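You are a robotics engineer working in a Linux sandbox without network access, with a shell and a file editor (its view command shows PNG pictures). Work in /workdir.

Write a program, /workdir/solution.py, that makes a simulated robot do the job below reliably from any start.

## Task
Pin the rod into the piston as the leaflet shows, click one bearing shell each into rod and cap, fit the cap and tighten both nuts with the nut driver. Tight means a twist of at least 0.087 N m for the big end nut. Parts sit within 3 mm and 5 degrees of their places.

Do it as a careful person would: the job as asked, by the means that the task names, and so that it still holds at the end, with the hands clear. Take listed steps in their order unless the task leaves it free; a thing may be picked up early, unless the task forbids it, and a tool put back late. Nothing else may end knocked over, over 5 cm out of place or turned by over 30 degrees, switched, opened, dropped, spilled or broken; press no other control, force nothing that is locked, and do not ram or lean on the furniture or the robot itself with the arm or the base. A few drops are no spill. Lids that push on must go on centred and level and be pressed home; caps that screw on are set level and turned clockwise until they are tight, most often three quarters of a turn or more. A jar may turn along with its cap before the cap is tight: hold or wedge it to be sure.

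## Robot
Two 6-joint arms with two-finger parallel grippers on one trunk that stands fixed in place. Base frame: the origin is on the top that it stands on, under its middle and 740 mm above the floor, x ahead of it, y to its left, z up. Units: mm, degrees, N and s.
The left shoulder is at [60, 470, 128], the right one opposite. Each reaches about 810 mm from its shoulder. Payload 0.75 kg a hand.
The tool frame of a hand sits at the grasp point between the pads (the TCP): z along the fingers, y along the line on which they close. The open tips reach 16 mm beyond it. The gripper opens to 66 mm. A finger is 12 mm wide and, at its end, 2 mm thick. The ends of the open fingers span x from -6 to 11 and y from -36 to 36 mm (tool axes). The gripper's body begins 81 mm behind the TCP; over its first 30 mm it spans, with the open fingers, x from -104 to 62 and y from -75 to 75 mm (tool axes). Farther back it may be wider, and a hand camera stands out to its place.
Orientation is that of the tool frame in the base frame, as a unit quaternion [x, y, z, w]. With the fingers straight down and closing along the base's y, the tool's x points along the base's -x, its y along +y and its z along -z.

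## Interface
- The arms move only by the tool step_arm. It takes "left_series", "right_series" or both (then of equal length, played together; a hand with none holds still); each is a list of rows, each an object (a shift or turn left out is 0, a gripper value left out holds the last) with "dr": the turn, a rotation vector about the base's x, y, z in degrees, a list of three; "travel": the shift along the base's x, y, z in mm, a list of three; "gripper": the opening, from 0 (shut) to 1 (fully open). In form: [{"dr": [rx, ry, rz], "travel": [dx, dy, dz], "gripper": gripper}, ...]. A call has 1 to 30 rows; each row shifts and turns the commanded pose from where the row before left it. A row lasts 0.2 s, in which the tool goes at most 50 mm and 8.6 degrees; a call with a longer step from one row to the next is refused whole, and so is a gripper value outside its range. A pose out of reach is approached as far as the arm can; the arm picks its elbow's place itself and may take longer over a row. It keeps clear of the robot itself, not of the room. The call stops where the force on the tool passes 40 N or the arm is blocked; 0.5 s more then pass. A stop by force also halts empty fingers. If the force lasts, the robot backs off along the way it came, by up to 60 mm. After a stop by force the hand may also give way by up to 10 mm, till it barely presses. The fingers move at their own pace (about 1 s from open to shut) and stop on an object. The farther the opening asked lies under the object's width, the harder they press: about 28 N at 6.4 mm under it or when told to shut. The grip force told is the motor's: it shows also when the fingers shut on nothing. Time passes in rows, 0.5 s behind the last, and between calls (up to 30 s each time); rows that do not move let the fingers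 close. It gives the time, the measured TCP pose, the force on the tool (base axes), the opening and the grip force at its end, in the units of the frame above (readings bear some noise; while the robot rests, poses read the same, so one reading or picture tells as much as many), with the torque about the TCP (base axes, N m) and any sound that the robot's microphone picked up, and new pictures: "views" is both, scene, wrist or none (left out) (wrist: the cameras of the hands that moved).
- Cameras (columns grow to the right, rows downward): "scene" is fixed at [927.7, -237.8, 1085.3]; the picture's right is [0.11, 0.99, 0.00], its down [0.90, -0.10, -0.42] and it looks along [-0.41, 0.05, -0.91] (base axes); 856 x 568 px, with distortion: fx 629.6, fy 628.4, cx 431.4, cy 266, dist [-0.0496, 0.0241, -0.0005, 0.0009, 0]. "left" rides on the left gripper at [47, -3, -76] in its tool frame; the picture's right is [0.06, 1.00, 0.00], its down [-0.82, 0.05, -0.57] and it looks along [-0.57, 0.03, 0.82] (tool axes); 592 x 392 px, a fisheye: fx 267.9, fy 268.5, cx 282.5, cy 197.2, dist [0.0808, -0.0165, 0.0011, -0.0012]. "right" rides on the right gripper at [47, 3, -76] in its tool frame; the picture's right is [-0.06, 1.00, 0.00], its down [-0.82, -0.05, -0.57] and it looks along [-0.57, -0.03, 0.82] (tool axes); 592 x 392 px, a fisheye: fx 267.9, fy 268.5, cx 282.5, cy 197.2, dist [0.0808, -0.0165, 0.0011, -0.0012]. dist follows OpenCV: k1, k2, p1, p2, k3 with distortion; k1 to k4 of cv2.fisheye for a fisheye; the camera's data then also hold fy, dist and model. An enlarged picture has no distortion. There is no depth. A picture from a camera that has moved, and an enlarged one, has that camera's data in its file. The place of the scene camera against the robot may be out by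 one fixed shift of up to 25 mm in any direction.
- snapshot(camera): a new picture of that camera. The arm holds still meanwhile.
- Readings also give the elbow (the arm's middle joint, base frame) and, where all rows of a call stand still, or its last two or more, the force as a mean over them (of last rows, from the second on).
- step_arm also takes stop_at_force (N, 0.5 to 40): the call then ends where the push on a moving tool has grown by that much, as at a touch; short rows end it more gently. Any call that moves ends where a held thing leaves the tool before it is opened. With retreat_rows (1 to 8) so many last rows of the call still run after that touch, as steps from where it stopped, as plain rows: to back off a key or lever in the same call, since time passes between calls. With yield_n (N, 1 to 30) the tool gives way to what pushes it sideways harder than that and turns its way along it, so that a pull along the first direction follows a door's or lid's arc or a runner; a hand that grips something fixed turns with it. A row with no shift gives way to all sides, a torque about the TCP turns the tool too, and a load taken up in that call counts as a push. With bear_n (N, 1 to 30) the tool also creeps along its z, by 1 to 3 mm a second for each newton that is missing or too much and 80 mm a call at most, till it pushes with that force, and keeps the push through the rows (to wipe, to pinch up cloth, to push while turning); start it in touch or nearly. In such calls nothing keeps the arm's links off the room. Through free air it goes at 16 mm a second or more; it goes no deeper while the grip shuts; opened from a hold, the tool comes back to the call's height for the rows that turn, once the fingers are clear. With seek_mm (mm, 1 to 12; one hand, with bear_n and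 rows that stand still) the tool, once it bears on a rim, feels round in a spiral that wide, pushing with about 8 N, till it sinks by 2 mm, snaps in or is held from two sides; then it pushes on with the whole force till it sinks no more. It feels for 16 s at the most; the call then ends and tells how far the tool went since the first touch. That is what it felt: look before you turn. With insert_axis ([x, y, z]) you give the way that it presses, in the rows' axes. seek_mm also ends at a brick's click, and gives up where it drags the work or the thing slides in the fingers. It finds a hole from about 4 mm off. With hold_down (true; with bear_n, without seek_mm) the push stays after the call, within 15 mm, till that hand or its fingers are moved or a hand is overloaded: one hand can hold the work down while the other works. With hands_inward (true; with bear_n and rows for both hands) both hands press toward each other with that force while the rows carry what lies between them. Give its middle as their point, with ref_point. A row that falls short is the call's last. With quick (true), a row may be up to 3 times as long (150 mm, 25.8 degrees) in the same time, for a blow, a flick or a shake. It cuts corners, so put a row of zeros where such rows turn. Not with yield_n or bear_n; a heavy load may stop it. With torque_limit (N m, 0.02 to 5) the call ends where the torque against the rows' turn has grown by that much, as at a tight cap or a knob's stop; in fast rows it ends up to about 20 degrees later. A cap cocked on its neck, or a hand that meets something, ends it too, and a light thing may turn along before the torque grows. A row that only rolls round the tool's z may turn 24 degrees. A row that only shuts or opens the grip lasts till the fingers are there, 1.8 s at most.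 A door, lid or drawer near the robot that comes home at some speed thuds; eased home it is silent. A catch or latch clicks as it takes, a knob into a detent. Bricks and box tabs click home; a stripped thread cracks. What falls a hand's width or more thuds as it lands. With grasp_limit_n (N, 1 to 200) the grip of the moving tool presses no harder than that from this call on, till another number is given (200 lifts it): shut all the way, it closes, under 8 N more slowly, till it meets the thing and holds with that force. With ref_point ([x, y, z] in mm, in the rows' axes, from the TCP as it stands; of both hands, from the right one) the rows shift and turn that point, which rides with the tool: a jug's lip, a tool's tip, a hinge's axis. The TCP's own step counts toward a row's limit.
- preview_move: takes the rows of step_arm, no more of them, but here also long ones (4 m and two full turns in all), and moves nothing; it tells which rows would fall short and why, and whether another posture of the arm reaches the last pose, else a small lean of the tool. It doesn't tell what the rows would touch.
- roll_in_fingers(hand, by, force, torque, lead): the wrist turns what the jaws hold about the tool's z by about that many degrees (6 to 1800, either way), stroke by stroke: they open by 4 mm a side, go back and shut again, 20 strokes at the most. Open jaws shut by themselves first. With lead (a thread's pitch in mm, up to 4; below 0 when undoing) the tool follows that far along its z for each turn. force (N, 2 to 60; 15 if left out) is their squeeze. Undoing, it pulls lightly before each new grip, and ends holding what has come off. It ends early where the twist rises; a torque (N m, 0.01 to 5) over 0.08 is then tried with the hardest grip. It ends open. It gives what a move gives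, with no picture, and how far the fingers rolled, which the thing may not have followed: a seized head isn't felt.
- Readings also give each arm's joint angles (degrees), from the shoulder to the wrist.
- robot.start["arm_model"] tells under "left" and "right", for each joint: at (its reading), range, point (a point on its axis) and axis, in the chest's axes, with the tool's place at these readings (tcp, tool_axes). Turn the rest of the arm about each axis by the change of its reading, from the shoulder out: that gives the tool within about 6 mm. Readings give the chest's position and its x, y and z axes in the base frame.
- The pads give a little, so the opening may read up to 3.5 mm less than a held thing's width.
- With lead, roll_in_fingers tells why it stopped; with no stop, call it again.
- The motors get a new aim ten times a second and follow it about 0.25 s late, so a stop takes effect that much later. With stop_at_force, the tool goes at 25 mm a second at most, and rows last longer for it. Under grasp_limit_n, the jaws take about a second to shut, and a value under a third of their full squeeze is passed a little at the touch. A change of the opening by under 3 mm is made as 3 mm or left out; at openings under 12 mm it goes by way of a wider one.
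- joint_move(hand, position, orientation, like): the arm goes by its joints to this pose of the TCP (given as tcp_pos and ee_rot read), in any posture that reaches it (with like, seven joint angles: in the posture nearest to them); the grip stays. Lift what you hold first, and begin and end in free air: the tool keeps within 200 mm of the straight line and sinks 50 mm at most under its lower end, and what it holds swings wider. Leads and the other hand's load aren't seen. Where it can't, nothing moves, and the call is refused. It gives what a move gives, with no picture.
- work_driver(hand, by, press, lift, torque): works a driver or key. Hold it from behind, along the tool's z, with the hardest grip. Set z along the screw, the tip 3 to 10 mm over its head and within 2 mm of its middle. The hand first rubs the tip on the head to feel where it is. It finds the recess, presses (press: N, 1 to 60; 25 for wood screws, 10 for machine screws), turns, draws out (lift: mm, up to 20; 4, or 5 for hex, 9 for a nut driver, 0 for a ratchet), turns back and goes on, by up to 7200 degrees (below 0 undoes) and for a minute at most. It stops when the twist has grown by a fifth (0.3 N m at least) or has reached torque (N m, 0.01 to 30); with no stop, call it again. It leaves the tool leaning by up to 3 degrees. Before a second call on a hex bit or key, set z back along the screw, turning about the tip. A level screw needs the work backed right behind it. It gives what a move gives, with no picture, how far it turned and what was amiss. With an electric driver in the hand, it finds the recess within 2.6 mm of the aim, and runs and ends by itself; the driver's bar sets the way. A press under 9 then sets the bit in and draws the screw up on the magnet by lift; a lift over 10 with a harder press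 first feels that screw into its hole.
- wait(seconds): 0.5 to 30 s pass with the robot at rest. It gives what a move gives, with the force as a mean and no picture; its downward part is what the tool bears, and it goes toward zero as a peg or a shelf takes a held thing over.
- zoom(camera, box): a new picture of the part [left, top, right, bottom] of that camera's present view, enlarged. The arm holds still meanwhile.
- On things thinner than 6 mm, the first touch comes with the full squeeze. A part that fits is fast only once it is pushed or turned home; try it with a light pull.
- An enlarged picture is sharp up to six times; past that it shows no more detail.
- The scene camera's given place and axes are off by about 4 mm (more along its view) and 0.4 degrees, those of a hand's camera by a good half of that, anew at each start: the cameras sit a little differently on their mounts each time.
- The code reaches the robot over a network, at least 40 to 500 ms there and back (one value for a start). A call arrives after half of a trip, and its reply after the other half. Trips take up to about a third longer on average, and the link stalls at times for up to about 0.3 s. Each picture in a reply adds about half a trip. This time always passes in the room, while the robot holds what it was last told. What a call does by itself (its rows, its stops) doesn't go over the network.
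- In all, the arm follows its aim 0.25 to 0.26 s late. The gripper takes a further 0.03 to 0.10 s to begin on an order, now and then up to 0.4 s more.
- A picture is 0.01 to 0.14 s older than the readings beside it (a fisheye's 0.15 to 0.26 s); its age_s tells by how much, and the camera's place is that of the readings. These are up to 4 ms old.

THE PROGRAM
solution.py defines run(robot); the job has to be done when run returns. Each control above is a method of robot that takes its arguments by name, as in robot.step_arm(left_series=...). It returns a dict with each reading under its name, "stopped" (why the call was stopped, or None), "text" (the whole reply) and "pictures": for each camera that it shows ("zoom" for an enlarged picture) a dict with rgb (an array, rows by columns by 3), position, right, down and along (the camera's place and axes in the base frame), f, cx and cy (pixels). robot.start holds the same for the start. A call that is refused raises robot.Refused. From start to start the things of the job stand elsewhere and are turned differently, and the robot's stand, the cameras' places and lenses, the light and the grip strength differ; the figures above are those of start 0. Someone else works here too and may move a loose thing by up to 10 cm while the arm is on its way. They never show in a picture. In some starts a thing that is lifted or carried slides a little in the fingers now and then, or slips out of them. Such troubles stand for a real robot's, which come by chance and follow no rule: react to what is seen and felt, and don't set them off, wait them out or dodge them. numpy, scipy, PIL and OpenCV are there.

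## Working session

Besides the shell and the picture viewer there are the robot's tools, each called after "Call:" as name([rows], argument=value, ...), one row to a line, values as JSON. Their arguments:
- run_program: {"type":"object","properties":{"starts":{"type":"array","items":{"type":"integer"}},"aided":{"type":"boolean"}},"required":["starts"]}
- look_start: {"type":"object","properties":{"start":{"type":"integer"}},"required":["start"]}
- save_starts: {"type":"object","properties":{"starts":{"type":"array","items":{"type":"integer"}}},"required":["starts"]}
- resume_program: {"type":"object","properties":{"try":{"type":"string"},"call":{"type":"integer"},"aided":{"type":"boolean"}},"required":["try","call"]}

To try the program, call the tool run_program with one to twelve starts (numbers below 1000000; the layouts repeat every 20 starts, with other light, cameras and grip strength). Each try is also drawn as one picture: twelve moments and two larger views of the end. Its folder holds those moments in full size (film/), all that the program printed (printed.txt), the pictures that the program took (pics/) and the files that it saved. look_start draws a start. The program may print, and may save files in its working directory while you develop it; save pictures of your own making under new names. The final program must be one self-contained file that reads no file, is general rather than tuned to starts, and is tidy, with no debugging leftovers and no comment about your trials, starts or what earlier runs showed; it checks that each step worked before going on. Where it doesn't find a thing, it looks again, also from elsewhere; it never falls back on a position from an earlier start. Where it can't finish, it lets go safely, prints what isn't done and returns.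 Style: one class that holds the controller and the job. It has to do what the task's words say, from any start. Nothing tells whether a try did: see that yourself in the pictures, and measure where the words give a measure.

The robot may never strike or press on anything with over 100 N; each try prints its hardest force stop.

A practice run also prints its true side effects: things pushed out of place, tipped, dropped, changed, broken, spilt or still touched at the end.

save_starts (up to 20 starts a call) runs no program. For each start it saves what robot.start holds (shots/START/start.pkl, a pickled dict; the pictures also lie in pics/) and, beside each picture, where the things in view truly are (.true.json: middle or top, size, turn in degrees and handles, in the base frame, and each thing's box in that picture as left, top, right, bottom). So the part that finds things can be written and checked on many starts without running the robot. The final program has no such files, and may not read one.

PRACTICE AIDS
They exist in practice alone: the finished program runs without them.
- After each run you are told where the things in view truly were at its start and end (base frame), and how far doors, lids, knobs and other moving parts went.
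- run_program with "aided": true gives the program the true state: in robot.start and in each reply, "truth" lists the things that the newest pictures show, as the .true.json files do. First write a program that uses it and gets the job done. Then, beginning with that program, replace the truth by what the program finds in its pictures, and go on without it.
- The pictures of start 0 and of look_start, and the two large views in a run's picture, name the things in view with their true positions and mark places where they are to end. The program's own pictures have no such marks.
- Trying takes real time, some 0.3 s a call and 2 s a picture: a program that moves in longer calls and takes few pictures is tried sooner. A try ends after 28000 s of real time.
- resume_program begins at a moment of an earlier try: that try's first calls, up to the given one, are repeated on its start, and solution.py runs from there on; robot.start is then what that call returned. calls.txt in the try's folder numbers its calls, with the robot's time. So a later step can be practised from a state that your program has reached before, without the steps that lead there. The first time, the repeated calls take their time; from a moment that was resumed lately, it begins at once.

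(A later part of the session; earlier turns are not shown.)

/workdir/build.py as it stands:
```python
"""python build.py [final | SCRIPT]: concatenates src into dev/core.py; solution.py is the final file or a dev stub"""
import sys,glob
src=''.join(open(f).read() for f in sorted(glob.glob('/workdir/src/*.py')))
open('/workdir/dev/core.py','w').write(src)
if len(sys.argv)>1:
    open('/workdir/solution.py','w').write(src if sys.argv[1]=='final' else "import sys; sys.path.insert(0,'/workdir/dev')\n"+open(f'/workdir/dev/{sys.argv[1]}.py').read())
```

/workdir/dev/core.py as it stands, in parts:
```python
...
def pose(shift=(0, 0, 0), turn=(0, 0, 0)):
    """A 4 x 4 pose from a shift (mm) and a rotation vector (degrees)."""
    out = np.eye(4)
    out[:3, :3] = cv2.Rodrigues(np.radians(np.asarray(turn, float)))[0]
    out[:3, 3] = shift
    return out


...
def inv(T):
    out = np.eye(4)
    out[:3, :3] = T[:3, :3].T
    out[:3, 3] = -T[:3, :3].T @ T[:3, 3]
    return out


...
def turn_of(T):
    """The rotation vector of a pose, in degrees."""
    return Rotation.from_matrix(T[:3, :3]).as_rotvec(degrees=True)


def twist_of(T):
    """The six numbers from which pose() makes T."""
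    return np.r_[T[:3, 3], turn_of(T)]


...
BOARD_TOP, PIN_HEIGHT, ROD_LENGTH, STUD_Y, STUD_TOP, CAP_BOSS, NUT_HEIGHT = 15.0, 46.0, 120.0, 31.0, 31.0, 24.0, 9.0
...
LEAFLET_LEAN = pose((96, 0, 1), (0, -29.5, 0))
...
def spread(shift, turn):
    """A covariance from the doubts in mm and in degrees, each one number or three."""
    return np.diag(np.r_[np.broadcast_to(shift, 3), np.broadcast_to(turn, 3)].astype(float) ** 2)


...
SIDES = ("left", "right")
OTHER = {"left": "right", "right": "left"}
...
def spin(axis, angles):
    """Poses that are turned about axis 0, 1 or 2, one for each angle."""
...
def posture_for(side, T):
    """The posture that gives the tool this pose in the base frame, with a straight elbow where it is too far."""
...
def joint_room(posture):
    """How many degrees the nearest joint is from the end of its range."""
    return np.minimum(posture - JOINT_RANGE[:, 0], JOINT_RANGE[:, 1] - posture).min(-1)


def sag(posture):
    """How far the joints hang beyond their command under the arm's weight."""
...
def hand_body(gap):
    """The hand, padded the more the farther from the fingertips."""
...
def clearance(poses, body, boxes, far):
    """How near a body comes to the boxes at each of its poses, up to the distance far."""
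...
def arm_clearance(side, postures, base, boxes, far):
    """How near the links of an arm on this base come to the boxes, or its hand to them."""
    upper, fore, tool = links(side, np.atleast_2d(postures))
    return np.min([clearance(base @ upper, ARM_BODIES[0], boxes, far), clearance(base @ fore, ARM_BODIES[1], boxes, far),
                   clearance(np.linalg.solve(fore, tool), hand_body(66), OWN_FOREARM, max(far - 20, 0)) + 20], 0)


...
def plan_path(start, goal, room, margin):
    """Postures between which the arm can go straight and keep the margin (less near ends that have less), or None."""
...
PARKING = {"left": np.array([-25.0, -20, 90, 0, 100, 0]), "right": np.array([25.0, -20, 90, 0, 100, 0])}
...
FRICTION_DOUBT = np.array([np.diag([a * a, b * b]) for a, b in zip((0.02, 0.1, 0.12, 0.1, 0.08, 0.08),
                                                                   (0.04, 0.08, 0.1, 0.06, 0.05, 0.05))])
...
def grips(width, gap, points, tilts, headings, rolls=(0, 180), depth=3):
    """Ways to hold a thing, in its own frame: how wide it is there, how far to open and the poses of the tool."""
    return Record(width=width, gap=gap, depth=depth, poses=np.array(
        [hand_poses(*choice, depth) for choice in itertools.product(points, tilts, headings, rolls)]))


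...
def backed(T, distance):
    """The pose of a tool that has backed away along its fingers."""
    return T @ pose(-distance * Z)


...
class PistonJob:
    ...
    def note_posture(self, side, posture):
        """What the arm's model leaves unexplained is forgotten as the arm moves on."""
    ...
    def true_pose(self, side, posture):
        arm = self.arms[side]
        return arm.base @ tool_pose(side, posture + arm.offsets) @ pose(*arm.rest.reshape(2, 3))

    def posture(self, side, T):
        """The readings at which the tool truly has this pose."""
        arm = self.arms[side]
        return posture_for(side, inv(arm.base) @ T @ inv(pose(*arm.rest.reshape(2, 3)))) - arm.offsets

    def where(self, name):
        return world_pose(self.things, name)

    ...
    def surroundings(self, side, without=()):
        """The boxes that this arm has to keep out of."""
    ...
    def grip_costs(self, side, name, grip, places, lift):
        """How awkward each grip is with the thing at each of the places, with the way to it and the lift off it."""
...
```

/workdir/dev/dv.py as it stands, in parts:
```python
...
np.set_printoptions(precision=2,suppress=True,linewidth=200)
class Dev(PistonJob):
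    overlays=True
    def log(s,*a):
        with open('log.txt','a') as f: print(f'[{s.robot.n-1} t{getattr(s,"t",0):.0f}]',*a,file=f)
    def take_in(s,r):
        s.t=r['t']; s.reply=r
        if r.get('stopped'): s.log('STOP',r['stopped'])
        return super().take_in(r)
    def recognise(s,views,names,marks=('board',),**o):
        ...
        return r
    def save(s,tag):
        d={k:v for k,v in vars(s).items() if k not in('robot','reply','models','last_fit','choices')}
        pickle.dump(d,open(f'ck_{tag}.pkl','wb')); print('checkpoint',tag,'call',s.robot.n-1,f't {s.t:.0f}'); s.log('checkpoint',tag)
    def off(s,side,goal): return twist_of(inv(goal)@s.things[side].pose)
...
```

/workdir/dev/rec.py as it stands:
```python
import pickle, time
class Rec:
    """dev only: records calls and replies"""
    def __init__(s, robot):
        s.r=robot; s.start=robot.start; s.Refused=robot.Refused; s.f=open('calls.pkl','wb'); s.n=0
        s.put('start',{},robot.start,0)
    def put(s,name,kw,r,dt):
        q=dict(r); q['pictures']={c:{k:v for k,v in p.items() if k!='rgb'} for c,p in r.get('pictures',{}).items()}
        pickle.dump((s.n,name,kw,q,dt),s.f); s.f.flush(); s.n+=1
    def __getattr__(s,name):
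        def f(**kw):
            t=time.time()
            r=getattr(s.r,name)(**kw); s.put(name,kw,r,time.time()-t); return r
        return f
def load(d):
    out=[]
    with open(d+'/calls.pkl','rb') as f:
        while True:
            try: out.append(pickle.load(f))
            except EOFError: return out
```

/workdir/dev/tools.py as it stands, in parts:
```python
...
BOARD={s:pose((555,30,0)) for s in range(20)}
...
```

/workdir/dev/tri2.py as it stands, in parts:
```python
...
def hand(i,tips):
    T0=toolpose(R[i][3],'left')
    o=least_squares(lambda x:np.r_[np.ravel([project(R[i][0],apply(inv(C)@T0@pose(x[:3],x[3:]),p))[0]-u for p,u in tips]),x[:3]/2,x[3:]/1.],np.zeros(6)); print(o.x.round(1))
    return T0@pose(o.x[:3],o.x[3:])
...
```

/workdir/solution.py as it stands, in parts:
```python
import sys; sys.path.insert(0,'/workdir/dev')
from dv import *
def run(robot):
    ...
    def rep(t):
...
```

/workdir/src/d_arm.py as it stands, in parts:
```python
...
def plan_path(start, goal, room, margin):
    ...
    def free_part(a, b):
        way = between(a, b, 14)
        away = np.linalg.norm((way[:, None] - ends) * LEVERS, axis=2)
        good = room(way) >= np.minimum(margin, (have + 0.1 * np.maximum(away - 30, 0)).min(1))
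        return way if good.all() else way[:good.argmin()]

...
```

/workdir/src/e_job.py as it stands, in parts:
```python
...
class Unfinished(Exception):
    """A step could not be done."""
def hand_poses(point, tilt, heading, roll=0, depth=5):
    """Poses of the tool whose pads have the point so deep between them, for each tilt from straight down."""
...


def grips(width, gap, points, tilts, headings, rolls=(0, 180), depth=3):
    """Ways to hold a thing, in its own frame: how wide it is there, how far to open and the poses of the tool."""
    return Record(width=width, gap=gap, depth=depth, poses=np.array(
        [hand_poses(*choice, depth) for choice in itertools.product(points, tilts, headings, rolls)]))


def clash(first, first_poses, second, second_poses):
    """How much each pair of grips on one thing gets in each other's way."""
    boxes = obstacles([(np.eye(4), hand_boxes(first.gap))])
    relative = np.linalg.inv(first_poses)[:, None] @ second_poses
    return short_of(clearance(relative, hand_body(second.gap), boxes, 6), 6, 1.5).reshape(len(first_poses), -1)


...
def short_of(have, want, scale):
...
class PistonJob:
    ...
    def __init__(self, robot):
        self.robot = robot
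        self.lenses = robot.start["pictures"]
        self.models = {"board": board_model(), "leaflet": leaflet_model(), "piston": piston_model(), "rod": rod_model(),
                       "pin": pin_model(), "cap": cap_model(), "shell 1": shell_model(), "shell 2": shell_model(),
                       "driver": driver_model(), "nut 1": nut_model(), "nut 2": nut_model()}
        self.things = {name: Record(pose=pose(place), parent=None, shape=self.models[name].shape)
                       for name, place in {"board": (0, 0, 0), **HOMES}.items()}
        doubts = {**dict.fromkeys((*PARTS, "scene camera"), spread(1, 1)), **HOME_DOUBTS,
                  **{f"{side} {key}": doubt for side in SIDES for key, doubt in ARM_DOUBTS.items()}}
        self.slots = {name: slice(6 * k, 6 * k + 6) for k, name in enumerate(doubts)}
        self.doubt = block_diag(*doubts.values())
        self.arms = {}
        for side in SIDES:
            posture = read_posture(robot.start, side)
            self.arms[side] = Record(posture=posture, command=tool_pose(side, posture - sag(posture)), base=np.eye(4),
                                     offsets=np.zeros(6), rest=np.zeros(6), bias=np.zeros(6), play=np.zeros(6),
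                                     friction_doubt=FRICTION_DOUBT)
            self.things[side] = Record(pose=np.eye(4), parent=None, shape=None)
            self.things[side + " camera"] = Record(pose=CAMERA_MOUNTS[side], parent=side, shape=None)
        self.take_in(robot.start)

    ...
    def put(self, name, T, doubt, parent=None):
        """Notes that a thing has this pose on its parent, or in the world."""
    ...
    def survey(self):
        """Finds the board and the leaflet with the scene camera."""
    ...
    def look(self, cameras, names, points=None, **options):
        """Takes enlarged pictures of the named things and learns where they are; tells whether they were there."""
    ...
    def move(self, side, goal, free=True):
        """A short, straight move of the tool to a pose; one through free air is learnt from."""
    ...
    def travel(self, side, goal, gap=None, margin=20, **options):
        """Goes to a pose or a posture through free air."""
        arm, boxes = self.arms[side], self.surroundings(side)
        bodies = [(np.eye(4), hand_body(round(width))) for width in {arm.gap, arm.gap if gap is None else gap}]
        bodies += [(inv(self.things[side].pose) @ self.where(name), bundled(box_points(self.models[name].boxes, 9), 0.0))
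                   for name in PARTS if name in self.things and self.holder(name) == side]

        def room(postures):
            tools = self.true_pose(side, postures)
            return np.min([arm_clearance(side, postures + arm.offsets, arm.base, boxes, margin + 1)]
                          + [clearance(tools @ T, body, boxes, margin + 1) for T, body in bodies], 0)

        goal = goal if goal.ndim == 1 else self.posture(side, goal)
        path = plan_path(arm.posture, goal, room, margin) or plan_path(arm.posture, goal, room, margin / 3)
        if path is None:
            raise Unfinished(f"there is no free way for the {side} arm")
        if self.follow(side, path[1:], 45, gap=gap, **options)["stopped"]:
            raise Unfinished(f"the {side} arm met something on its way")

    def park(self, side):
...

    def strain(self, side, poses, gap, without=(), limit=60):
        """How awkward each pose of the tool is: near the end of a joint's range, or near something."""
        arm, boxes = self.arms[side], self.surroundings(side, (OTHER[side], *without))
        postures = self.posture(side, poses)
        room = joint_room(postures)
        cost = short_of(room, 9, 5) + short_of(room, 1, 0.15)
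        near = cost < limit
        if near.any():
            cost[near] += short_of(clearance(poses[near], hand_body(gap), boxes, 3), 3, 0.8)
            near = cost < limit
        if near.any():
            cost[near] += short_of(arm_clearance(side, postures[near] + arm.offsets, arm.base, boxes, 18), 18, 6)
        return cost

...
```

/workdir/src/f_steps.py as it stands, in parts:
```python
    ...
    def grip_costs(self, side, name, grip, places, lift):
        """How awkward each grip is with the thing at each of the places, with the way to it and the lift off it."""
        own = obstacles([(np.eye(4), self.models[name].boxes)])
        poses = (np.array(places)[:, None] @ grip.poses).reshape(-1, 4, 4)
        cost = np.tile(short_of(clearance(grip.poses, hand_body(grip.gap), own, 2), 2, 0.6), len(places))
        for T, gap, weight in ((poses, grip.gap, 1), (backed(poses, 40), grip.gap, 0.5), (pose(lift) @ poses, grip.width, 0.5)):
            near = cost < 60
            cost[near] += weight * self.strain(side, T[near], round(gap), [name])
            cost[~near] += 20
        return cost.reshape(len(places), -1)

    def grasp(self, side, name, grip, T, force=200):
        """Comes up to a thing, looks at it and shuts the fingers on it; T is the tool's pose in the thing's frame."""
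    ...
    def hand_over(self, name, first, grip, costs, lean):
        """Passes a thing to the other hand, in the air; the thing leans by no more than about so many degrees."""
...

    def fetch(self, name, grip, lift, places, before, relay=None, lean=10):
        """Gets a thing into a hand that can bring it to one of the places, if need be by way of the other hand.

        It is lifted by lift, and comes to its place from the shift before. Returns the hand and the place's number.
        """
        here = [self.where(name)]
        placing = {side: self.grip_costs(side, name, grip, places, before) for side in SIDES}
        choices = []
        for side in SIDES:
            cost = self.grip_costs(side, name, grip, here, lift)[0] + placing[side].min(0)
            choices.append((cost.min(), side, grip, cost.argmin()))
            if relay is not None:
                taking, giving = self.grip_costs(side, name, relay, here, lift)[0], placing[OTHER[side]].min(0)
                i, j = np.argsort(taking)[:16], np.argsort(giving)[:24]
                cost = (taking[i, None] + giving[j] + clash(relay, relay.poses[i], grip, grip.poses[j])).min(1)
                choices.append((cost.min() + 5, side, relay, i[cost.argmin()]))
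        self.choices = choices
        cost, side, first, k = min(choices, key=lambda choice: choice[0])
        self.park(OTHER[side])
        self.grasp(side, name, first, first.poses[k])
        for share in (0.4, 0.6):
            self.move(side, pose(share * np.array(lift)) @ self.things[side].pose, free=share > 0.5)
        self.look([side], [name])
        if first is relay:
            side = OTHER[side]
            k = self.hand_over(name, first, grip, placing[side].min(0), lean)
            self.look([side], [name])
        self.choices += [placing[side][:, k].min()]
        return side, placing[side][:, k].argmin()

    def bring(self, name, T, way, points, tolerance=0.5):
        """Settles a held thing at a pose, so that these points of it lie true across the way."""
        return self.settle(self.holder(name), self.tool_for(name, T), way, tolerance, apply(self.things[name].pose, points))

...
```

View /workdir/runs/021_start0/film.png

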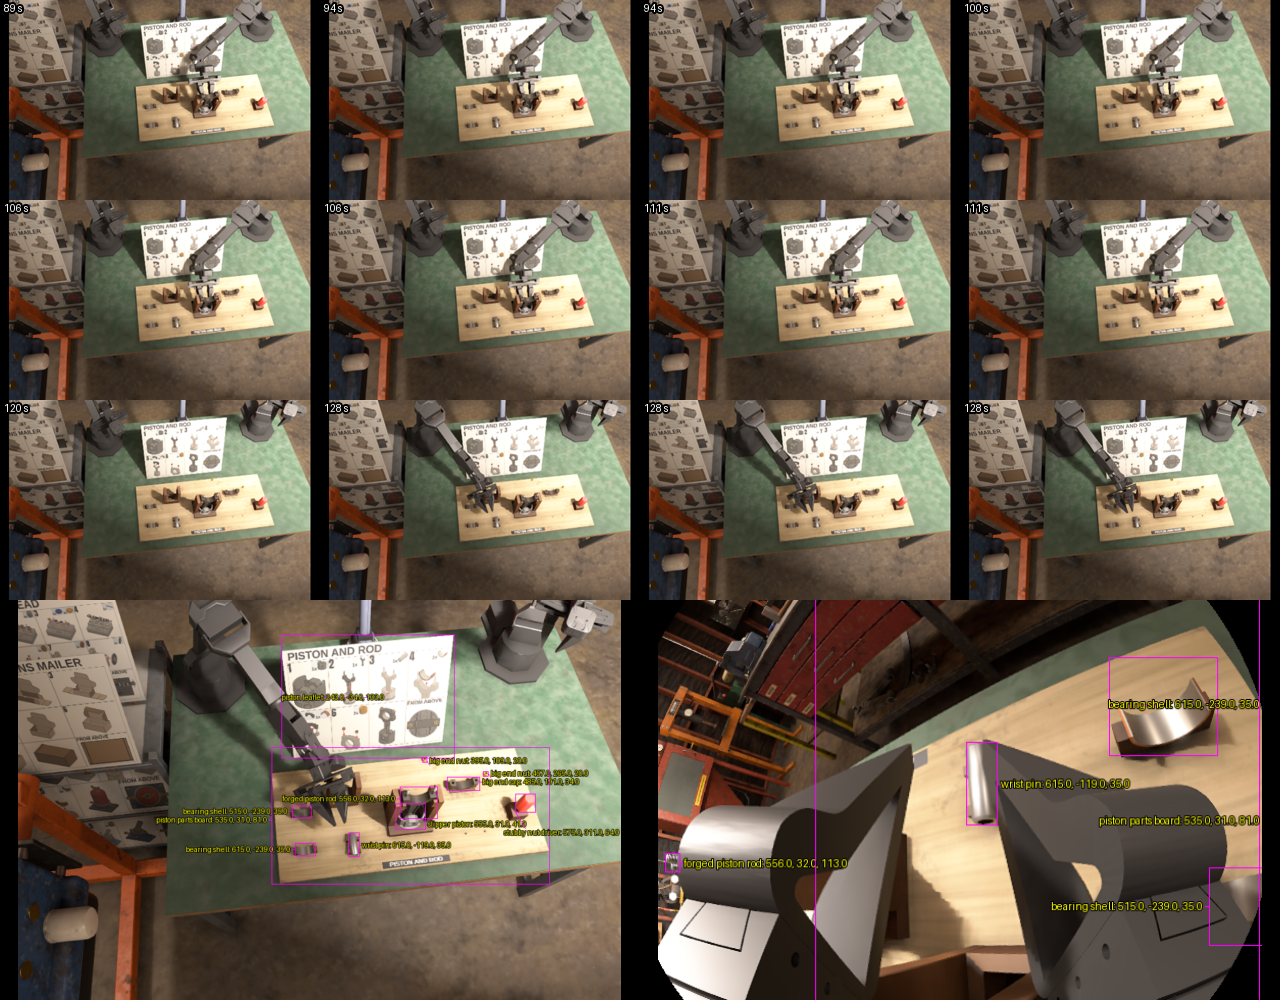

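```bash
cd /workdir/dev && cat > off.py <<'EOF'
"""offline job from a checkpoint"""
from dv import *
class Fake:
    n=0
    class Refused(Exception): pass
    def __init__(s,start): s.start=start
def offline(ck,start=0):
    os.chdir('/tmp'); J=Dev(Fake(pickle.load(open(f'/workdir/shots/{start}/start.pkl','rb')))); J.log=lambda *a:print(*a)
    vars(J).update(pickle.load(open(ck,'rb')))
    for a in J.arms.values():
        if not hasattr(a,'friction_doubt'): a.friction_doubt=FRICTION_DOUBT*4
    for n in J.things:
        if n in J.models: J.things[n].shape=J.models[n].shape
    return J
def describe(T):
    z=T[:3,2]; return 'tilt %.0f head %.0f'%(np.degrees(np.arccos(-z[2])),np.degrees(np.arctan2(z[1],z[0])))+' x '+str(T[:3,0])+' at '+str(T[:3,3])
EOF
cat > t1.py <<'EOF'
from off import *
J=offline('/workdir/runs/019_start0/ck_rod.pkl')
J.note_posture('left',PARKING['left'])
grip=grips(18,26,[(-23.5,0,0)],range(35,66,5),(0,),depth=4)
grip.poses=(spin(0,np.arange(-30,31,15))[:,None]@grip.poses).reshape(-1,4,4)
rolls=spin(0,np.arange(-60,61,10)); seat=J.where('piston')@pose(PIN_HEIGHT*Z)
for side in SIDES:
    a=J.grip_costs(side,'pin',grip,[J.where('pin')],25*Z)[0]; b=J.grip_costs(side,'pin',grip,seat@pose(-15*X)@rolls,-50*X)
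    print(side,'pick\n',a.reshape(5,7,2).transpose(2,0,1).round(0),'\nplace\n',b.min(0).reshape(5,7,2).transpose(2,0,1)[:,2].round(0))
k=(a+b.min(0)).argmin(); T=backed(J.where('pin')@grip.poses[k],40); print(describe(T),J.posture('right',T))
calls=load('/workdir/runs/021_start0'); rows=calls[-1][2]['right_series']; C=J.arms['right'].command
B=J.surroundings('right')
for r in rows:
    C=pose(C[:3,3]+r.get('travel',0*X),turn_of(pose(turn=r.get('dr',0*X))@C)); q=posture_for('right',C); q=q+sag(q)
    print(q,clearance(J.true_pose('right',q)[None],hand_body(66),B,99),clearance(J.true_pose('right',q)[None],hand_body(26),B,99),C[:3,3])
EOF
python t1.py
```

```text
left pick
 [[[22571. 22571. 22571. 22572. 22572. 22573. 22573.]
  [22568. 22568. 22568. 22568. 22568. 22568. 22568.]
  [22568. 22568. 22568. 22568. 22568. 22568. 22568.]
  [22568. 22568. 22568. 22568. 22568. 22568. 22568.]
  [22571. 22571. 22571. 22572. 22572. 22573. 22573.]]

 [[22570. 22571. 22571. 22572. 22572. 22573. 22573.]
  [22568. 22568. 22568. 22568. 22568. 22568. 22568.]
  [22568. 22568. 22568. 22568. 22568. 22568. 22568.]
  [22568. 22568. 22568. 22568. 22568. 22568. 22568.]
  [22570. 22571. 22571. 22572. 22572. 22573. 22573.]]] 
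place
 [[  1.   0.   2.   7.  17. 142. 106.]
 [110. 452.  99. 103. 193. 497. 574.]]
right pick
 [[[2005.  412.  394.  631.  763. 1110. 1201.]
  [ 415.  420.  345.  405.  629.  956. 1205.]
  [ 311.  311.  321.  318.  622.  866. 1023.]
  [ 319.  361.  421.  422.  629. 1191. 1189.]
  [ 356. 1639. 2350.  319.  832.  704. 2441.]]

 [[ 377.  317.  405.  386.  927. 1978. 3382.]
  [ 349.  336.  353.  391.  744. 1841. 3385.]
  [ 311.  311.  341.  341.  412. 1318. 2711.]
  [ 348.  386.  400.  391.  744. 1841. 3385.]
  [ 426. 2036. 2228.  194.  927. 1978. 3382.]]] 
place
 [[106.  23.  24.  30.  49. 141.  82.]
 [102. 113.  98. 103. 194. 497. 283.]]
tilt 56 head 23 x [ 0.64 -0.38  0.66] at [  -5.53 -165.48   61.31] [  39.74   28.29  101.3  -109.37   12.4   -22.46]
[ 25.35 -19.14  90.76  -1.24  98.84  -0.17] [99.] [99.] [ 310.83 -355.91  333.73]
[ 25.6  -18.34  90.94  -3.12  97.38  -0.46] [99.] [99.] [ 319.83 -357.51  330.13]
[ 25.95 -17.23  91.23  -5.79  95.29  -0.91] [99.] [99.] [ 332.43 -359.91  325.13]
[ 26.42 -15.64  91.6   -9.54  92.36  -1.54] [99.] [99.] [ 349.93 -363.11  318.73]
[ 27.09 -13.53  92.13 -14.57  88.43  -2.35] [99.] [99.] [ 372.63 -366.81  311.03]
[ 27.91 -10.83  92.76 -20.92  83.47  -3.41] [99.] [99.] [ 400.53 -370.21  302.83]
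[ 28.48  -9.24  93.12 -24.71  80.54  -4.15] [99.] [99.] [ 416.43 -370.81  298.83]
[ 28.9   -7.64  93.57 -28.55  77.51  -4.66] [99.] [99.] [ 432.33 -371.41  294.83]
[ 29.58  -5.8   93.98 -32.85  74.16  -5.5 ] [99.] [99.] [ 449.43 -369.31  291.03]
[ 30.04  -3.95  94.46 -37.28  70.7   -6.08] [99.] [99.] [ 466.53 -367.21  287.23]
[ 30.8   -1.96  94.93 -41.93  67.04  -7.  ] [99.] [99.] [ 483.43 -361.01  283.23]
[ 31.29   0.06  95.42 -46.77  63.3   -7.65] [99.] [99.] [ 500.33 -354.81  279.23]
[ 32.07   2.11  95.99 -51.59  59.44  -8.58] [99.] [99.] [ 515.53 -343.81  273.93]
[ 32.56   4.22  96.45 -56.66  55.53  -9.29] [99.] [99.] [ 530.73 -332.81  268.63]
[ 33.35   6.24  97.1  -61.5   51.66 -10.17] [99.] [99.] [ 542.53 -317.31  260.93]
[ 33.87   8.37  97.48 -66.57  47.82 -10.92] [99.] [99.] [ 554.33 -301.81  253.23]
[ 34.59  10.28  98.17 -71.23  44.08 -11.71] [82.85] [82.85] [ 561.83 -283.71  242.43]
[ 35.1   12.35  98.45 -76.05  40.39 -12.5 ] [61.94] [61.94] [ 569.33 -265.61  231.63]
[ 35.74  14.1   99.13 -80.39  36.96 -13.13] [41.93] [41.93] [ 572.23 -247.31  218.13]
[ 36.23  16.03  99.34 -84.77  33.6  -13.89] [25.39] [25.39] [ 575.13 -229.01  204.63]
[ 36.77  17.54  99.93 -88.6   30.59 -14.43] [10.25] [10.25] [ 574.13 -212.71  190.03]
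[ 37.23  19.23 100.1  -92.36  27.63 -15.17] [-2.61] [-2.61] [ 573.13 -196.41  175.43]
[ 37.65  20.47 100.6  -95.59  25.12 -15.59] [-6.22] [-6.22] [ 569.63 -183.51  161.23]
[ 38.05  21.86 100.77 -98.69  22.66 -16.23] [-5.51] [-5.51] [ 566.13 -170.61  147.03]
[  38.36   22.97  101.09 -100.93   20.77  -16.91] [-5.21] [-5.21] [ 561.93 -161.61  133.73]
[  38.67   24.17  101.18 -102.95   18.91  -17.84] [-3.47] [-3.47] [ 557.73 -152.61  120.43]
[  39.14   26.07  101.45 -105.52   16.33  -19.64] [-10.8] [-10.8] [ 549.93 -141.21   97.93]
[  39.46   27.43  101.62 -107.36   14.48  -20.93] [-10.49] [-10.49] [ 543.63 -133.81   81.63]
[  39.69   28.39  101.72 -108.6    13.18  -21.88] [-9.91] [-9.42] [ 538.73 -128.91   70.03]
[  39.87   29.13  101.83 -109.57   12.15  -22.64] [-11.25] [-11.25] [ 534.63 -125.41   60.93]
```

```bash
cd /workdir
python - <<'EOF'
s=open('src/f_steps.py').read()
i=s.index("    def fetch("); j=s.index("    def bring(")
s=s[:i]+'''    def choose(self, name, grip, lift, places, before, relay=None):
        """The easiest way to get a thing to one of the places: the hand and grip that take it, and what placing costs.

        It is lifted by lift and comes to its place from the shift before; a relay grip passes it to the other hand.
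        """
        here = [self.where(name)]
        placing = {side: self.grip_costs(side, name, grip, places, before) for side in SIDES}
        choices = []
        for side in SIDES:
            cost = self.grip_costs(side, name, grip, here, lift)[0] + placing[side].min(0)
            choices.append(Record(cost=cost.min(), side=side, grip=grip, number=cost.argmin(), placing=placing[side]))
            if relay is not None:
                taking, giving = self.grip_costs(side, name, relay, here, lift)[0], placing[OTHER[side]].min(0)
                i, j = np.argsort(taking)[:24], np.argsort(giving)[:24]
                cost = (taking[i, None] + giving[j] + clash(relay, relay.poses[i], grip, grip.poses[j])).min(1)
                choices.append(Record(cost=cost.min() + 5, side=side, grip=relay, number=i[cost.argmin()],
                                      placing=placing[OTHER[side]]))
        self.choices = choices
        return min(choices, key=lambda choice: choice.cost)

    def fetch(self, name, grip, lift, places, before, relay=None, lean=10):
        """Gets a thing into a hand that can bring it to one of the places; returns the hand and the place's number."""
        choice = self.choose(name, grip, lift, places, before, relay)
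        if choice.cost > 60:
            raise Unfinished(f"no hand can bring the {name} to its place")
        side, k = choice.side, choice.number
        self.park(OTHER[side])
        self.grasp(side, name, choice.grip, choice.grip.poses[k])
        for share in (0.4, 0.6):
            self.move(side, pose(share * np.array(lift)) @ self.things[side].pose, free=share > 0.5)
        self.look([side], [name])
        if choice.grip is relay:
            side = OTHER[side]
            k = self.hand_over(name, relay, grip, choice.placing.min(0), lean)
            self.look([side], [name])
        return side, choice.placing[:, k].argmin()

'''+s[j:]
open('src/f_steps.py','w').write(s)
s=open('src/e_job.py').read()
s=s.replace('''        path = plan_path(arm.posture, goal, room, margin) or plan_path(arm.posture, goal, room, margin / 3)
        if path is None:''','''        path = room(goal[None])[0] > 0.5 and joint_room(goal) > 0 and (
            plan_path(arm.posture, goal, room, margin) or plan_path(arm.posture, goal, room, margin / 3))
        if not path:''')
open('src/e_job.py','w').write(s)
s=open('dev/dv.py').read()
s=s.replace("    def save(s,tag):",'''    def choose(s,name,*a,**o):
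        t=time.process_time(); c=super().choose(name,*a,**o)
        s.log('choose',name,[(x.side[0],round(float(x.cost),1)) for x in s.choices],describe(s.where(name)@c.grip.poses[c.number]),f'{time.process_time()-t:.1f}s'); return c
    def save(s,tag):''')
s=s.replace("class Dev(","""def describe(T):
    z=T[:3,2]; return 'tilt %.0f head %.0f'%(np.degrees(np.arccos(-z[2])),np.degrees(np.arctan2(z[1],z[0])))+' x '+str(T[:3,0])+' at '+str(T[:3,3].round(0))
class Dev(""")
open('dev/dv.py','w').write(s)
EOF
cat > dev/off.py <<'EOF'
"""offline job from a checkpoint or a saved start"""
from dv import *
class Fake:
    n=0
    class Refused(Exception): pass
    def __init__(s,start): s.start=start
    def snapshot(s,camera): return s.start
def fresh(start):
    os.chdir('/tmp'); J=Dev(Fake(pickle.load(open(f'/workdir/shots/{start}/start.pkl','rb')))); J.log=lambda *a:print(*a); return J
def offline(ck,start=0):
    J=fresh(start); vars(J).update(pickle.load(open(ck,'rb')))
    for a in J.arms.values():
        if not hasattr(a,'friction_doubt'): a.friction_doubt=FRICTION_DOUBT*4
    for n in J.things:
        if n in J.models: J.things[n].shape=J.models[n].shape
    return J
def layout(k):
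    """surveyed and parked"""
    f=f'/workdir/dev/cache/lay{k}.pkl'
    if not os.path.exists(f):
        J=fresh(k); J.survey(); os.makedirs('/workdir/dev/cache',exist_ok=True)
        pickle.dump((J.things['leaflet'].pose,J.things['scene camera'].pose,J.arms['left'].base),open(f,'wb'))
    J=fresh(k); L,C,B=pickle.load(open(f,'rb'))
    J.things['leaflet']=Record(pose=L,parent=None,shape=J.models['leaflet'].shape); J.put('scene camera',C,spread(1,0.1))
    B=inv(BOARD[k])
    for side in SIDES: J.arms[side].base=B; J.note_posture(side,PARKING[side].copy())
    return J
EOF
python build.py; cd dev; cat > t1.py <<'EOF'
from off import *
for k in range(20):
    J=layout(k); print(k,twist_of(J.things['leaflet'].pose@inv(LEAFLET_LEAN))[[0,1,5]].round(0),end=' ')
    J.things['rod'].pose=pose(166*Z)
    grip=grips(18,26,[(-23.5,0,0)],range(20,61,5),(0,),depth=4)
    grip.poses=(spin(0,np.arange(-30,31,15))[:,None]@grip.poses).reshape(-1,4,4)
    relay=grips(18,26,[(3,0,0)],range(-20,31,10),(0,),depth=4)
    relay.poses=(spin(0,np.arange(-30,31,15))[:,None]@relay.poses).reshape(-1,4,4)
    rolls=spin(0,np.arange(-60,61,15)); seat=J.where('piston')@pose(PIN_HEIGHT*Z)
    J.choose('pin',grip,25*Z,seat@pose(-15*X)@rolls,-50*X,relay)
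EOF
python t1.py
```

```text
0 [-314.  -64.    0.] choose pin [('l', 22959.4), ('l', 22988.9), ('r', 274.4), ('r', 73.4)] tilt 31 head 71 x [-0.98  0.09 -0.15] at [  64. -156.   45.] 0.4s
1 [-301.  117.   -2.] choose pin [('l', 22960.5), ('l', 22964.4), ('r', 228.6), ('r', 77.5)] tilt 31 head 71 x [-0.98  0.09 -0.15] at [  64. -156.   45.] 0.4s
2 [-350.  -58.   -3.] choose pin [('l', 22959.4), ('l', 22964.5), ('r', 228.7), ('r', 175.3)] tilt 31 head 71 x [-0.98  0.09 -0.15] at [  64. -156.   45.] 0.4s
3 [-334.  -38.  -13.] choose pin [('l', 22961.3), ('l', 22964.4), ('r', 228.6), ('r', 79.1)] tilt 31 head 71 x [-0.98  0.09 -0.15] at [  64. -156.   45.] 0.4s
4 [-351.   95.   11.] choose pin [('l', 22959.4), ('l', 22964.4), ('r', 228.6), ('r', 77.6)] tilt 31 head 71 x [-0.98  0.09 -0.15] at [  64. -156.   45.] 0.4s
5 [-301.   64.    3.] choose pin [('l', 22959.4), ('l', 22965.5), ('r', 228.6), ('r', 21.5)] tilt 31 head 109 x [ 0.98  0.09 -0.15] at [  62. -156.   45.] 0.4s
6 [-326.  -93.    5.] choose pin [('l', 22959.4), ('l', 22992.2), ('r', 281.1), ('r', 138.6)] tilt 31 head 71 x [-0.98  0.09 -0.15] at [  64. -156.   45.] 0.4s
7 [-311.   82.    2.] choose pin [('l', 22959.8), ('l', 22965.7), ('r', 228.6), ('r', 74.1)] tilt 31 head 71 x [-0.98  0.09 -0.15] at [  64. -156.   45.] 0.4s
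8 [-350.   68.    4.] choose pin [('l', 22959.4), ('l', 22964.4), ('r', 228.6), ('r', 137.6)] tilt 31 head 71 x [-0.98  0.09 -0.15] at [  64. -156.   45.] 0.4s
9 [-345.  -91.    1.] choose pin [('l', 22959.4), ('l', 22964.4), ('r', 139.0), ('r', 137.2)] tilt 18 head 56 x [-0.98  0.04 -0.17] at [  64. -153.   47.] 0.4s
10 [-304.  -17.    1.] choose pin [('l', 22959.6), ('l', 22965.5), ('r', 228.6), ('r', 26.3)] tilt 30 head 90 x [-1.  0. -0.] at [  66. -156.   45.] 0.5s
11 [-342.  -44.   -0.] choose pin [('l', 22959.4), ('l', 22964.4), ('r', 228.6), ('r', 15.4)] tilt 0 head 0 x [-1.  0. -0.] at [  66. -150.   47.] 0.5s
12 [-338.  -22.    2.] choose pin [('l', 22959.4), ('l', 22965.6), ('r', 228.7), ('r', 139.2)] tilt 31 head 71 x [-0.98  0.09 -0.15] at [  64. -156.   45.] 0.4s
13 [-340.    4.   -1.] choose pin [('l', 22959.4), ('l', 22964.4), ('r', 228.6), ('r', 71.9)] tilt 31 head 71 x [-0.98  0.09 -0.15] at [  64. -156.   45.] 0.4s
14 [-329.   69.    9.] choose pin [('l', 22959.4), ('l', 22970.3), ('r', 228.6), ('r', 71.9)] tilt 31 head 71 x [-0.98  0.09 -0.15] at [  64. -156.   45.] 0.4s
15 [-329.   43.    5.] choose pin [('l', 22959.4), ('l', 22964.4), ('r', 228.6), ('r', 17.2)] tilt 15 head 90 x [-1.  0. -0.] at [  66. -153.   46.] 0.4s
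16 [-313.  -56.    4.] choose pin [('l', 22959.4), ('l', 22964.4), ('r', 143.4), ('r', 188.6)] tilt 25 head 0 x [-0.91  0.   -0.42] at [  34. -150.   47.] 0.5s
17 [-330.   65.   10.] choose pin [('l', 22959.4), ('l', 22972.1), ('r', 228.6), ('r', 71.9)] tilt 31 head 71 x [-0.98  0.09 -0.15] at [  64. -156.   45.] 0.4s
18 [-346.   17.   10.] choose pin [('l', 22959.4), ('l', 22966.3), ('r', 228.6), ('r', 137.6)] tilt 31 head 71 x [-0.98  0.09 -0.15] at [  64. -156.   45.] 0.4s
19 [-329.  -21.    8.] choose pin [('l', 22959.4), ('l', 22986.6), ('r', 246.9), ('r', 138.3)] tilt 31 head 71 x [-0.98  0.09 -0.15] at [  64. -156.   45.] 0.4s
```

```bash
cd /workdir/dev && cat >> off.py <<'EOF'
def why(J,side,T,gap,name):
    a=J.arms[side]; B=J.surroundings(side,(OTHER[side],name)); q=J.posture(side,T)
    r=np.minimum(q-JOINT_RANGE[:,0],JOINT_RANGE[:,1]-q)
    return 'room %.0f(j%d) hand %.1f arm %.0f'%(r.min(),r.argmin(),clearance(T[None],hand_body(gap),B,30)[0],arm_clearance(side,q+a.offsets,a.base,B,60)[0])
EOF
cat > t1.py <<'EOF'
from off import *
import itertools
for k in (0,2,16):
    J=layout(k); J.things['rod'].pose=pose(166*Z)
    for xs in ((-23.5,),(-4,0,4),(23.5,)):
        g=grips(18,25,[(x,0,0) for x in xs],range(-20,71,5),(0,),depth=4)
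        A=np.arange(-10,71,5); g.poses=(spin(0,A)[:,None]@g.poses).reshape(-1,4,4); lab=list(itertools.product(A,xs,range(-20,71,5),(0,180)))
        c=J.grip_costs('right','pin',g,[J.where('pin')],25*Z)[0]
        for i in np.argsort(c)[:3]:
            T=J.where('pin')@g.poses[i]; print(k,'side,x,tilt,roll',[int(v) for v in lab[i]],round(c[i],1),why(J,'right',T,25,'pin'),'|',why(J,'right',backed(T,40),25,'pin'))
    g=grips(18,25,[(-23.5,0,0)],range(15,71,5),(0,),depth=4); lab=list(itertools.product(range(-60,61,10),range(15,71,5),(0,180)))
    seat=J.where('piston')@pose(PIN_HEIGHT*Z)@pose(-15*X)@spin(0,np.arange(-60,61,10))
    for side in SIDES:
        c=J.grip_costs(side,'pin',g,seat,-50*X).ravel()
        for i in np.argsort(c)[:4]:
            T=(seat[:,None]@g.poses).reshape(-1,4,4)[i]; print('   place',side,lab[i],round(c[i],1),why(J,side,T,25,'pin'),'|',why(J,side,pose(-50*X)@T,25,'pin'))
EOF
python t1.py
```

```text
0 side,x,tilt,roll [5, -23, 20, 0] 13.7 room 13(j2) hand 0.3 arm 49 | room 15(j2) hand 4.3 arm 54
0 side,x,tilt,roll [5, -23, 25, 0] 16.7 room 16(j1) hand 0.3 arm 50 | room 22(j1) hand 3.5 arm 55
0 side,x,tilt,roll [10, -23, 20, 0] 37.9 room 16(j1) hand -0.9 arm 57 | room 21(j1) hand -1.3 arm 57
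0 side,x,tilt,roll [5, 0, 25, 0] 0.2 room 10(j2) hand 5.0 arm 48 | room 15(j2) hand 3.9 arm 53
0 side,x,tilt,roll [15, 0, 20, 0] 0.3 room 12(j1) hand 3.9 arm 58 | room 18(j2) hand 4.0 arm 57
0 side,x,tilt,roll [5, 4, 30, 0] 1.0 room 13(j1) hand 2.2 arm 46 | room 20(j1) hand 3.0 arm 53
0 side,x,tilt,roll [5, 23, 40, 0] 20.4 room 14(j1) hand -0.4 arm 24 | room 22(j1) hand 1.4 arm 50
0 side,x,tilt,roll [5, 23, 35, 0] 20.6 room 12(j1) hand -0.6 arm 36 | room 19(j1) hand 2.7 arm 52
0 side,x,tilt,roll [5, 23, 30, 0] 25.5 room 6(j2) hand -0.9 arm 45 | room 14(j2) hand 6.8 arm 52
   place left (0, 25, 180) 0.0 room 11(j2) hand 3.4 arm 40 | room 21(j1) hand 16.4 arm 31
   place left (0, 30, 180) 0.0 room 15(j1) hand 3.3 arm 37 | room 23(j1) hand 4.1 arm 24
   place left (-20, 40, 0) 0.0 room 18(j4) hand 3.2 arm 50 | room 18(j4) hand 20.6 arm 18
   place left (-10, 40, 0) 0.2 room 23(j1) hand 2.6 arm 41 | room 28(j1) hand 22.6 arm 18
   place right (30, 45, 0) 24.5 room 15(j4) hand 3.2 arm -6 | room 16(j4) hand 18.9 arm -6
   place right (20, 40, 0) 24.7 room 17(j1) hand 3.2 arm -7 | room 23(j1) hand 20.6 arm -4
   place right (40, 45, 0) 29.2 room 5(j4) hand 0.3 arm 0 | room 8(j4) hand 6.6 arm -5
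   place right (30, 50, 0) 33.3 room 17(j4) hand 3.3 arm -6 | room 20(j4) hand 6.5 arm -12
2 side,x,tilt,roll [5, -23, 20, 0] 13.7 room 13(j2) hand 0.3 arm 55 | room 15(j2) hand 4.3 arm 54
2 side,x,tilt,roll [5, -23, 25, 0] 16.7 room 16(j1) hand 0.3 arm 54 | room 22(j1) hand 3.5 arm 58
2 side,x,tilt,roll [10, -23, 20, 0] 37.9 room 16(j1) hand -0.9 arm 57 | room 21(j1) hand -1.3 arm 57
2 side,x,tilt,roll [5, 0, 25, 0] 0.2 room 10(j2) hand 5.0 arm 56 | room 15(j2) hand 3.9 arm 56
2 side,x,tilt,roll [15, 0, 20, 0] 0.3 room 12(j1) hand 3.9 arm 58 | room 18(j2) hand 4.0 arm 57
2 side,x,tilt,roll [5, 4, 30, 0] 1.0 room 13(j1) hand 2.2 arm 46 | room 20(j1) hand 3.0 arm 59
2 side,x,tilt,roll [5, 23, 40, 0] 20.4 room 14(j1) hand -0.4 arm 24 | room 22(j1) hand 1.4 arm 55
2 side,x,tilt,roll [5, 23, 35, 0] 20.6 room 12(j1) hand -0.6 arm 36 | room 19(j1) hand 2.7 arm 60
2 side,x,tilt,roll [5, 23, 30, 0] 25.5 room 6(j2) hand -0.9 arm 50 | room 14(j2) hand 6.8 arm 58
   place left (-10, 35, 180) 0.0 room 22(j1) hand 3.2 arm 60 | room 28(j1) hand 14.7 arm 44
   place left (10, 35, 180) 0.0 room 10(j1) hand 3.2 arm 24 | room 18(j1) hand 17.9 arm 19
   place left (0, 40, 180) 0.0 room 18(j1) hand 3.2 arm 42 | room 24(j1) hand 5.8 arm 25
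   place left (0, 30, 180) 0.0 room 15(j1) hand 3.3 arm 48 | room 23(j1) hand 25.1 arm 41
   place right (30, 45, 0) 0.0 room 15(j4) hand 3.2 arm 24 | room 16(j4) hand 18.9 arm 16
   place right (40, 50, 0) 0.1 room 10(j4) hand 3.3 arm 25 | room 10(j5) hand 8.2 arm 16
   place right (20, 35, 180) 0.1 room 16(j1) hand 3.2 arm 22 | room 23(j1) hand 14.7 arm 15
   place right (20, 40, 0) 0.6 room 17(j1) hand 3.2 arm 19 | room 23(j1) hand 20.6 arm 11
16 side,x,tilt,roll [5, -23, 20, 0] 13.7 room 26(j1) hand 0.3 arm 28 | room 31(j1) hand 4.3 arm 42
16 side,x,tilt,roll [5, -23, 25, 0] 16.7 room 29(j1) hand 0.3 arm 38 | room 35(j1) hand 3.5 arm 49
16 side,x,tilt,roll [5, -23, 15, 0] 16.8 room 23(j1) hand -0.2 arm 15 | room 27(j1) hand 5.9 arm 31
16 side,x,tilt,roll [5, 0, 25, 0] 0.0 room 25(j1) hand 5.0 arm 21 | room 30(j1) hand 3.9 arm 41
16 side,x,tilt,roll [0, -4, 20, 0] 0.6 room 23(j1) hand 3.1 arm 13 | room 28(j1) hand 2.9 arm 33
16 side,x,tilt,roll [5, 4, 30, 0] 1.0 room 26(j1) hand 2.2 arm 29 | room 30(j4) hand 3.0 arm 45
16 side,x,tilt,roll [0, 23, 30, 0] 16.4 room 23(j1) hand -0.2 arm 15 | room 29(j1) hand 2.3 arm 38
16 side,x,tilt,roll [0, 23, 25, 0] 19.9 room 20(j1) hand 0.2 arm 3 | room 26(j1) hand 13.0 arm 25
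16 side,x,tilt,roll [5, 23, 40, 0] 20.4 room 14(j4) hand -0.4 arm 23 | room 14(j4) hand 1.4 arm 47
   place left (-30, 35, 0) 0.0 room 17(j1) hand 3.2 arm 32 | room 9(j1) hand 19.1 arm 29
   place left (-40, 35, 0) 0.1 room 9(j5) hand 3.2 arm 33 | room 12(j5) hand 17.8 arm 15
   place left (-30, 40, 0) 0.5 room 13(j1) hand 3.2 arm 31 | room 4(j1) hand 19.0 arm 22
   place left (-40, 40, 0) 1.1 room 10(j5) hand 3.2 arm 31 | room 9(j1) hand 17.7 arm 11
   place right (-40, 35, 0) 0.0 room 34(j1) hand 3.2 arm 34 | room 40(j1) hand 17.8 arm 21
   place right (-30, 35, 0) 0.0 room 35(j4) hand 3.2 arm 41 | room 35(j4) hand 19.1 arm 26
   place right (0, 30, 180) 0.0 room 14(j5) hand 3.3 arm 55 | room 13(j4) hand 4.9 arm 40
   place right (-20, 40, 0) 0.0 room 22(j4) hand 3.2 arm 40 | room 23(j4) hand 20.6 arm 18
```

```bash
cd /workdir && python - <<'EOF'
s=open('src/e_job.py').read()
i=s.index("def grips("); j=s.index("def clash(")
s=s[:i]+'''def grips(width, gap, points, tilts, headings, depth=3, rolls=(0, 180), turns=(np.eye(4),)):
    """Ways to hold a thing, in its own frame: how wide it is there, how far to open and the poses of the tool."""
    poses = np.array([hand_poses(*choice, depth) for choice in itertools.product(points, tilts, headings, rolls)])
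    return Record(width=width, gap=gap, depth=depth, poses=(np.array(turns)[:, None] @ poses).reshape(-1, 4, 4))


'''+s[j:]
s=s.replace("def strain(self, side, poses, gap, without=(), limit=60):","def strain(self, side, poses, gap, without=(), want=3, limit=60):")
s=s.replace("short_of(clearance(poses[near], hand_body(gap), boxes, 3), 3, 0.8)","short_of(clearance(poses[near], hand_body(gap), boxes, want), want, want / 3.75)")
open('src/e_job.py','w').write(s)
s=open('src/f_steps.py').read()
s=s.replace('''        for T, gap, weight in ((poses, grip.gap, 1), (backed(poses, 40), grip.gap, 0.5), (pose(lift) @ poses, grip.width, 0.5)):
            near = cost < 60
            cost[near] += weight * self.strain(side, T[near], round(gap), [name])
''','''        for T, gap, want, weight in ((poses, grip.gap, 3, 1), (backed(poses, 40), grip.gap, 7, 0.6),
                                     (pose(lift) @ poses, grip.width, 5, 0.6)):
            near = cost < 60
            cost[near] += weight * self.strain(side, T[near], round(gap), [name], want)
''')
open('src/f_steps.py','w').write(s)
s=open('src/d_arm.py').read()
s=s.replace("have + 0.1 * np.maximum(away - 30, 0)","have + 0.15 * np.maximum(away - 25, 0)")
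open('src/d_arm.py','w').write(s)
EOF
python build.py; cd dev; cat > t1.py <<'EOF'
from off import *
for k in range(20):
    J=layout(k); print(k,end=' ')
    J.things['rod'].pose=pose(166*Z)
    grip=grips(18,25,[(-23.5,0,0)],range(20,56,5),(0,),4)
    relay=grips(18,25,[(x,0,0) for x in (0,2,4)],range(5,36,5),(0,),4,turns=spin(0,np.arange(-10,26,5)))
    rolls=spin(0,np.arange(-50,51,5)); seat=J.where('piston')@pose(PIN_HEIGHT*Z)
    grip2=grips(18,25,[(-23.5,0,0)],range(20,56,5),(0,),4,turns=spin(0,np.arange(-180,180,45)))
    c=J.choose('pin',grip,25*Z,seat@pose(-15*X)@rolls,-50*X,relay); print('      ',c.placing.min().round(1))
EOF
python t1.py
```

```text
0 choose pin [('l', 22959.4), ('l', 23152.1), ('r', 276.1), ('r', 189.1)] tilt 25 head 52 x [-0.97  0.09 -0.24] at [  64. -154.   46.] 0.4s
       0.0
1 choose pin [('l', 22960.7), ('l', 23146.2), ('r', 228.6), ('r', 229.6)] tilt 30 head 0 x [-0.87  0.   -0.5 ] at [  33. -150.   47.] 0.4s
       0.0
2 choose pin [('l', 22959.4), ('l', 23102.2), ('r', 228.8), ('r', 168.9)] tilt 25 head 52 x [-0.97  0.09 -0.24] at [  64. -154.   46.] 0.4s
       0.0
3 choose pin [('l', 22961.3), ('l', 23101.3), ('r', 228.6), ('r', 211.7)] tilt 29 head 58 x [-0.97  0.11 -0.23] at [  64. -155.   46.] 0.3s
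       1.9
4 choose pin [('l', 22959.4), ('l', 23120.9), ('r', 228.6), ('r', 166.7)] tilt 25 head 52 x [-0.97  0.09 -0.24] at [  64. -154.   46.] 0.3s
       0.0
5 choose pin [('l', 22959.4), ('l', 23186.5), ('r', 198.9), ('r', 256.3)] tilt 25 head 0 x [-0.91  0.   -0.42] at [  34. -150.   47.] 0.3s
       1.3
6 choose pin [('l', 22959.4), ('l', 23148.7), ('r', 281.1), ('r', 167.1)] tilt 25 head 52 x [-0.97  0.09 -0.24] at [  64. -154.   46.] 0.3s
       0.0
7 choose pin [('l', 22959.5), ('l', 23158.1), ('r', 228.6), ('r', 216.3)] tilt 25 head 52 x [-0.97  0.09 -0.24] at [  64. -154.   46.] 0.3s
       0.1
8 choose pin [('l', 22959.4), ('l', 23106.7), ('r', 228.6), ('r', 166.0)] tilt 25 head 52 x [-0.97  0.09 -0.24] at [  64. -154.   46.] 0.3s
       0.0
9 choose pin [('l', 22959.4), ('l', 23102.0), ('r', 226.8), ('r', 200.8)] tilt 18 head 56 x [-0.98  0.04 -0.17] at [  63. -153.   47.] 0.3s
       0.0
10 choose pin [('l', 22959.7), ('l', 23162.1), ('r', 217.0), ('r', 280.1)] tilt 30 head 0 x [-0.87  0.   -0.5 ] at [  33. -150.   47.] 0.3s
       1.3
11 choose pin [('l', 22959.4), ('l', 23099.2), ('r', 198.9), ('r', 168.2)] tilt 5 head 0 x [-1.    0.   -0.09] at [  64. -150.   47.] 0.3s
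       0.0
12 choose pin [('l', 22959.4), ('l', 23116.7), ('r', 228.7), ('r', 167.9)] tilt 25 head 52 x [-0.97  0.09 -0.24] at [  64. -154.   46.] 0.3s
       0.0
13 choose pin [('l', 22959.4), ('l', 23105.2), ('r', 228.6), ('r', 170.0)] tilt 25 head 52 x [-0.97  0.09 -0.24] at [  64. -154.   46.] 0.3s
       0.0
14 choose pin [('l', 22959.4), ('l', 23149.3), ('r', 228.6), ('r', 172.1)] tilt 25 head 52 x [-0.97  0.09 -0.24] at [  64. -154.   46.] 0.3s
       0.0
15 choose pin [('l', 22959.4), ('l', 23108.9), ('r', 198.9), ('r', 174.6)] tilt 7 head 45 x [-1.    0.01 -0.09] at [  64. -151.   47.] 0.4s
       0.0
16 choose pin [('l', 22959.4), ('l', 23118.0), ('r', 143.4), ('r', 292.2)] tilt 25 head 0 x [-0.91  0.   -0.42] at [  34. -150.   47.] 0.3s
       0.0
17 choose pin [('l', 22959.4), ('l', 23152.7), ('r', 228.6), ('r', 171.8)] tilt 25 head 52 x [-0.97  0.09 -0.24] at [  64. -154.   46.] 0.3s
       0.0
18 choose pin [('l', 22959.4), ('l', 23132.9), ('r', 228.6), ('r', 166.0)] tilt 25 head 52 x [-0.97  0.09 -0.24] at [  64. -154.   46.] 0.3s
       0.0
19 choose pin [('l', 22959.4), ('l', 23150.1), ('r', 248.3), ('r', 166.9)] tilt 25 head 52 x [-0.97  0.09 -0.24] at [  64. -154.   46.] 0.3s
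       0.0
```

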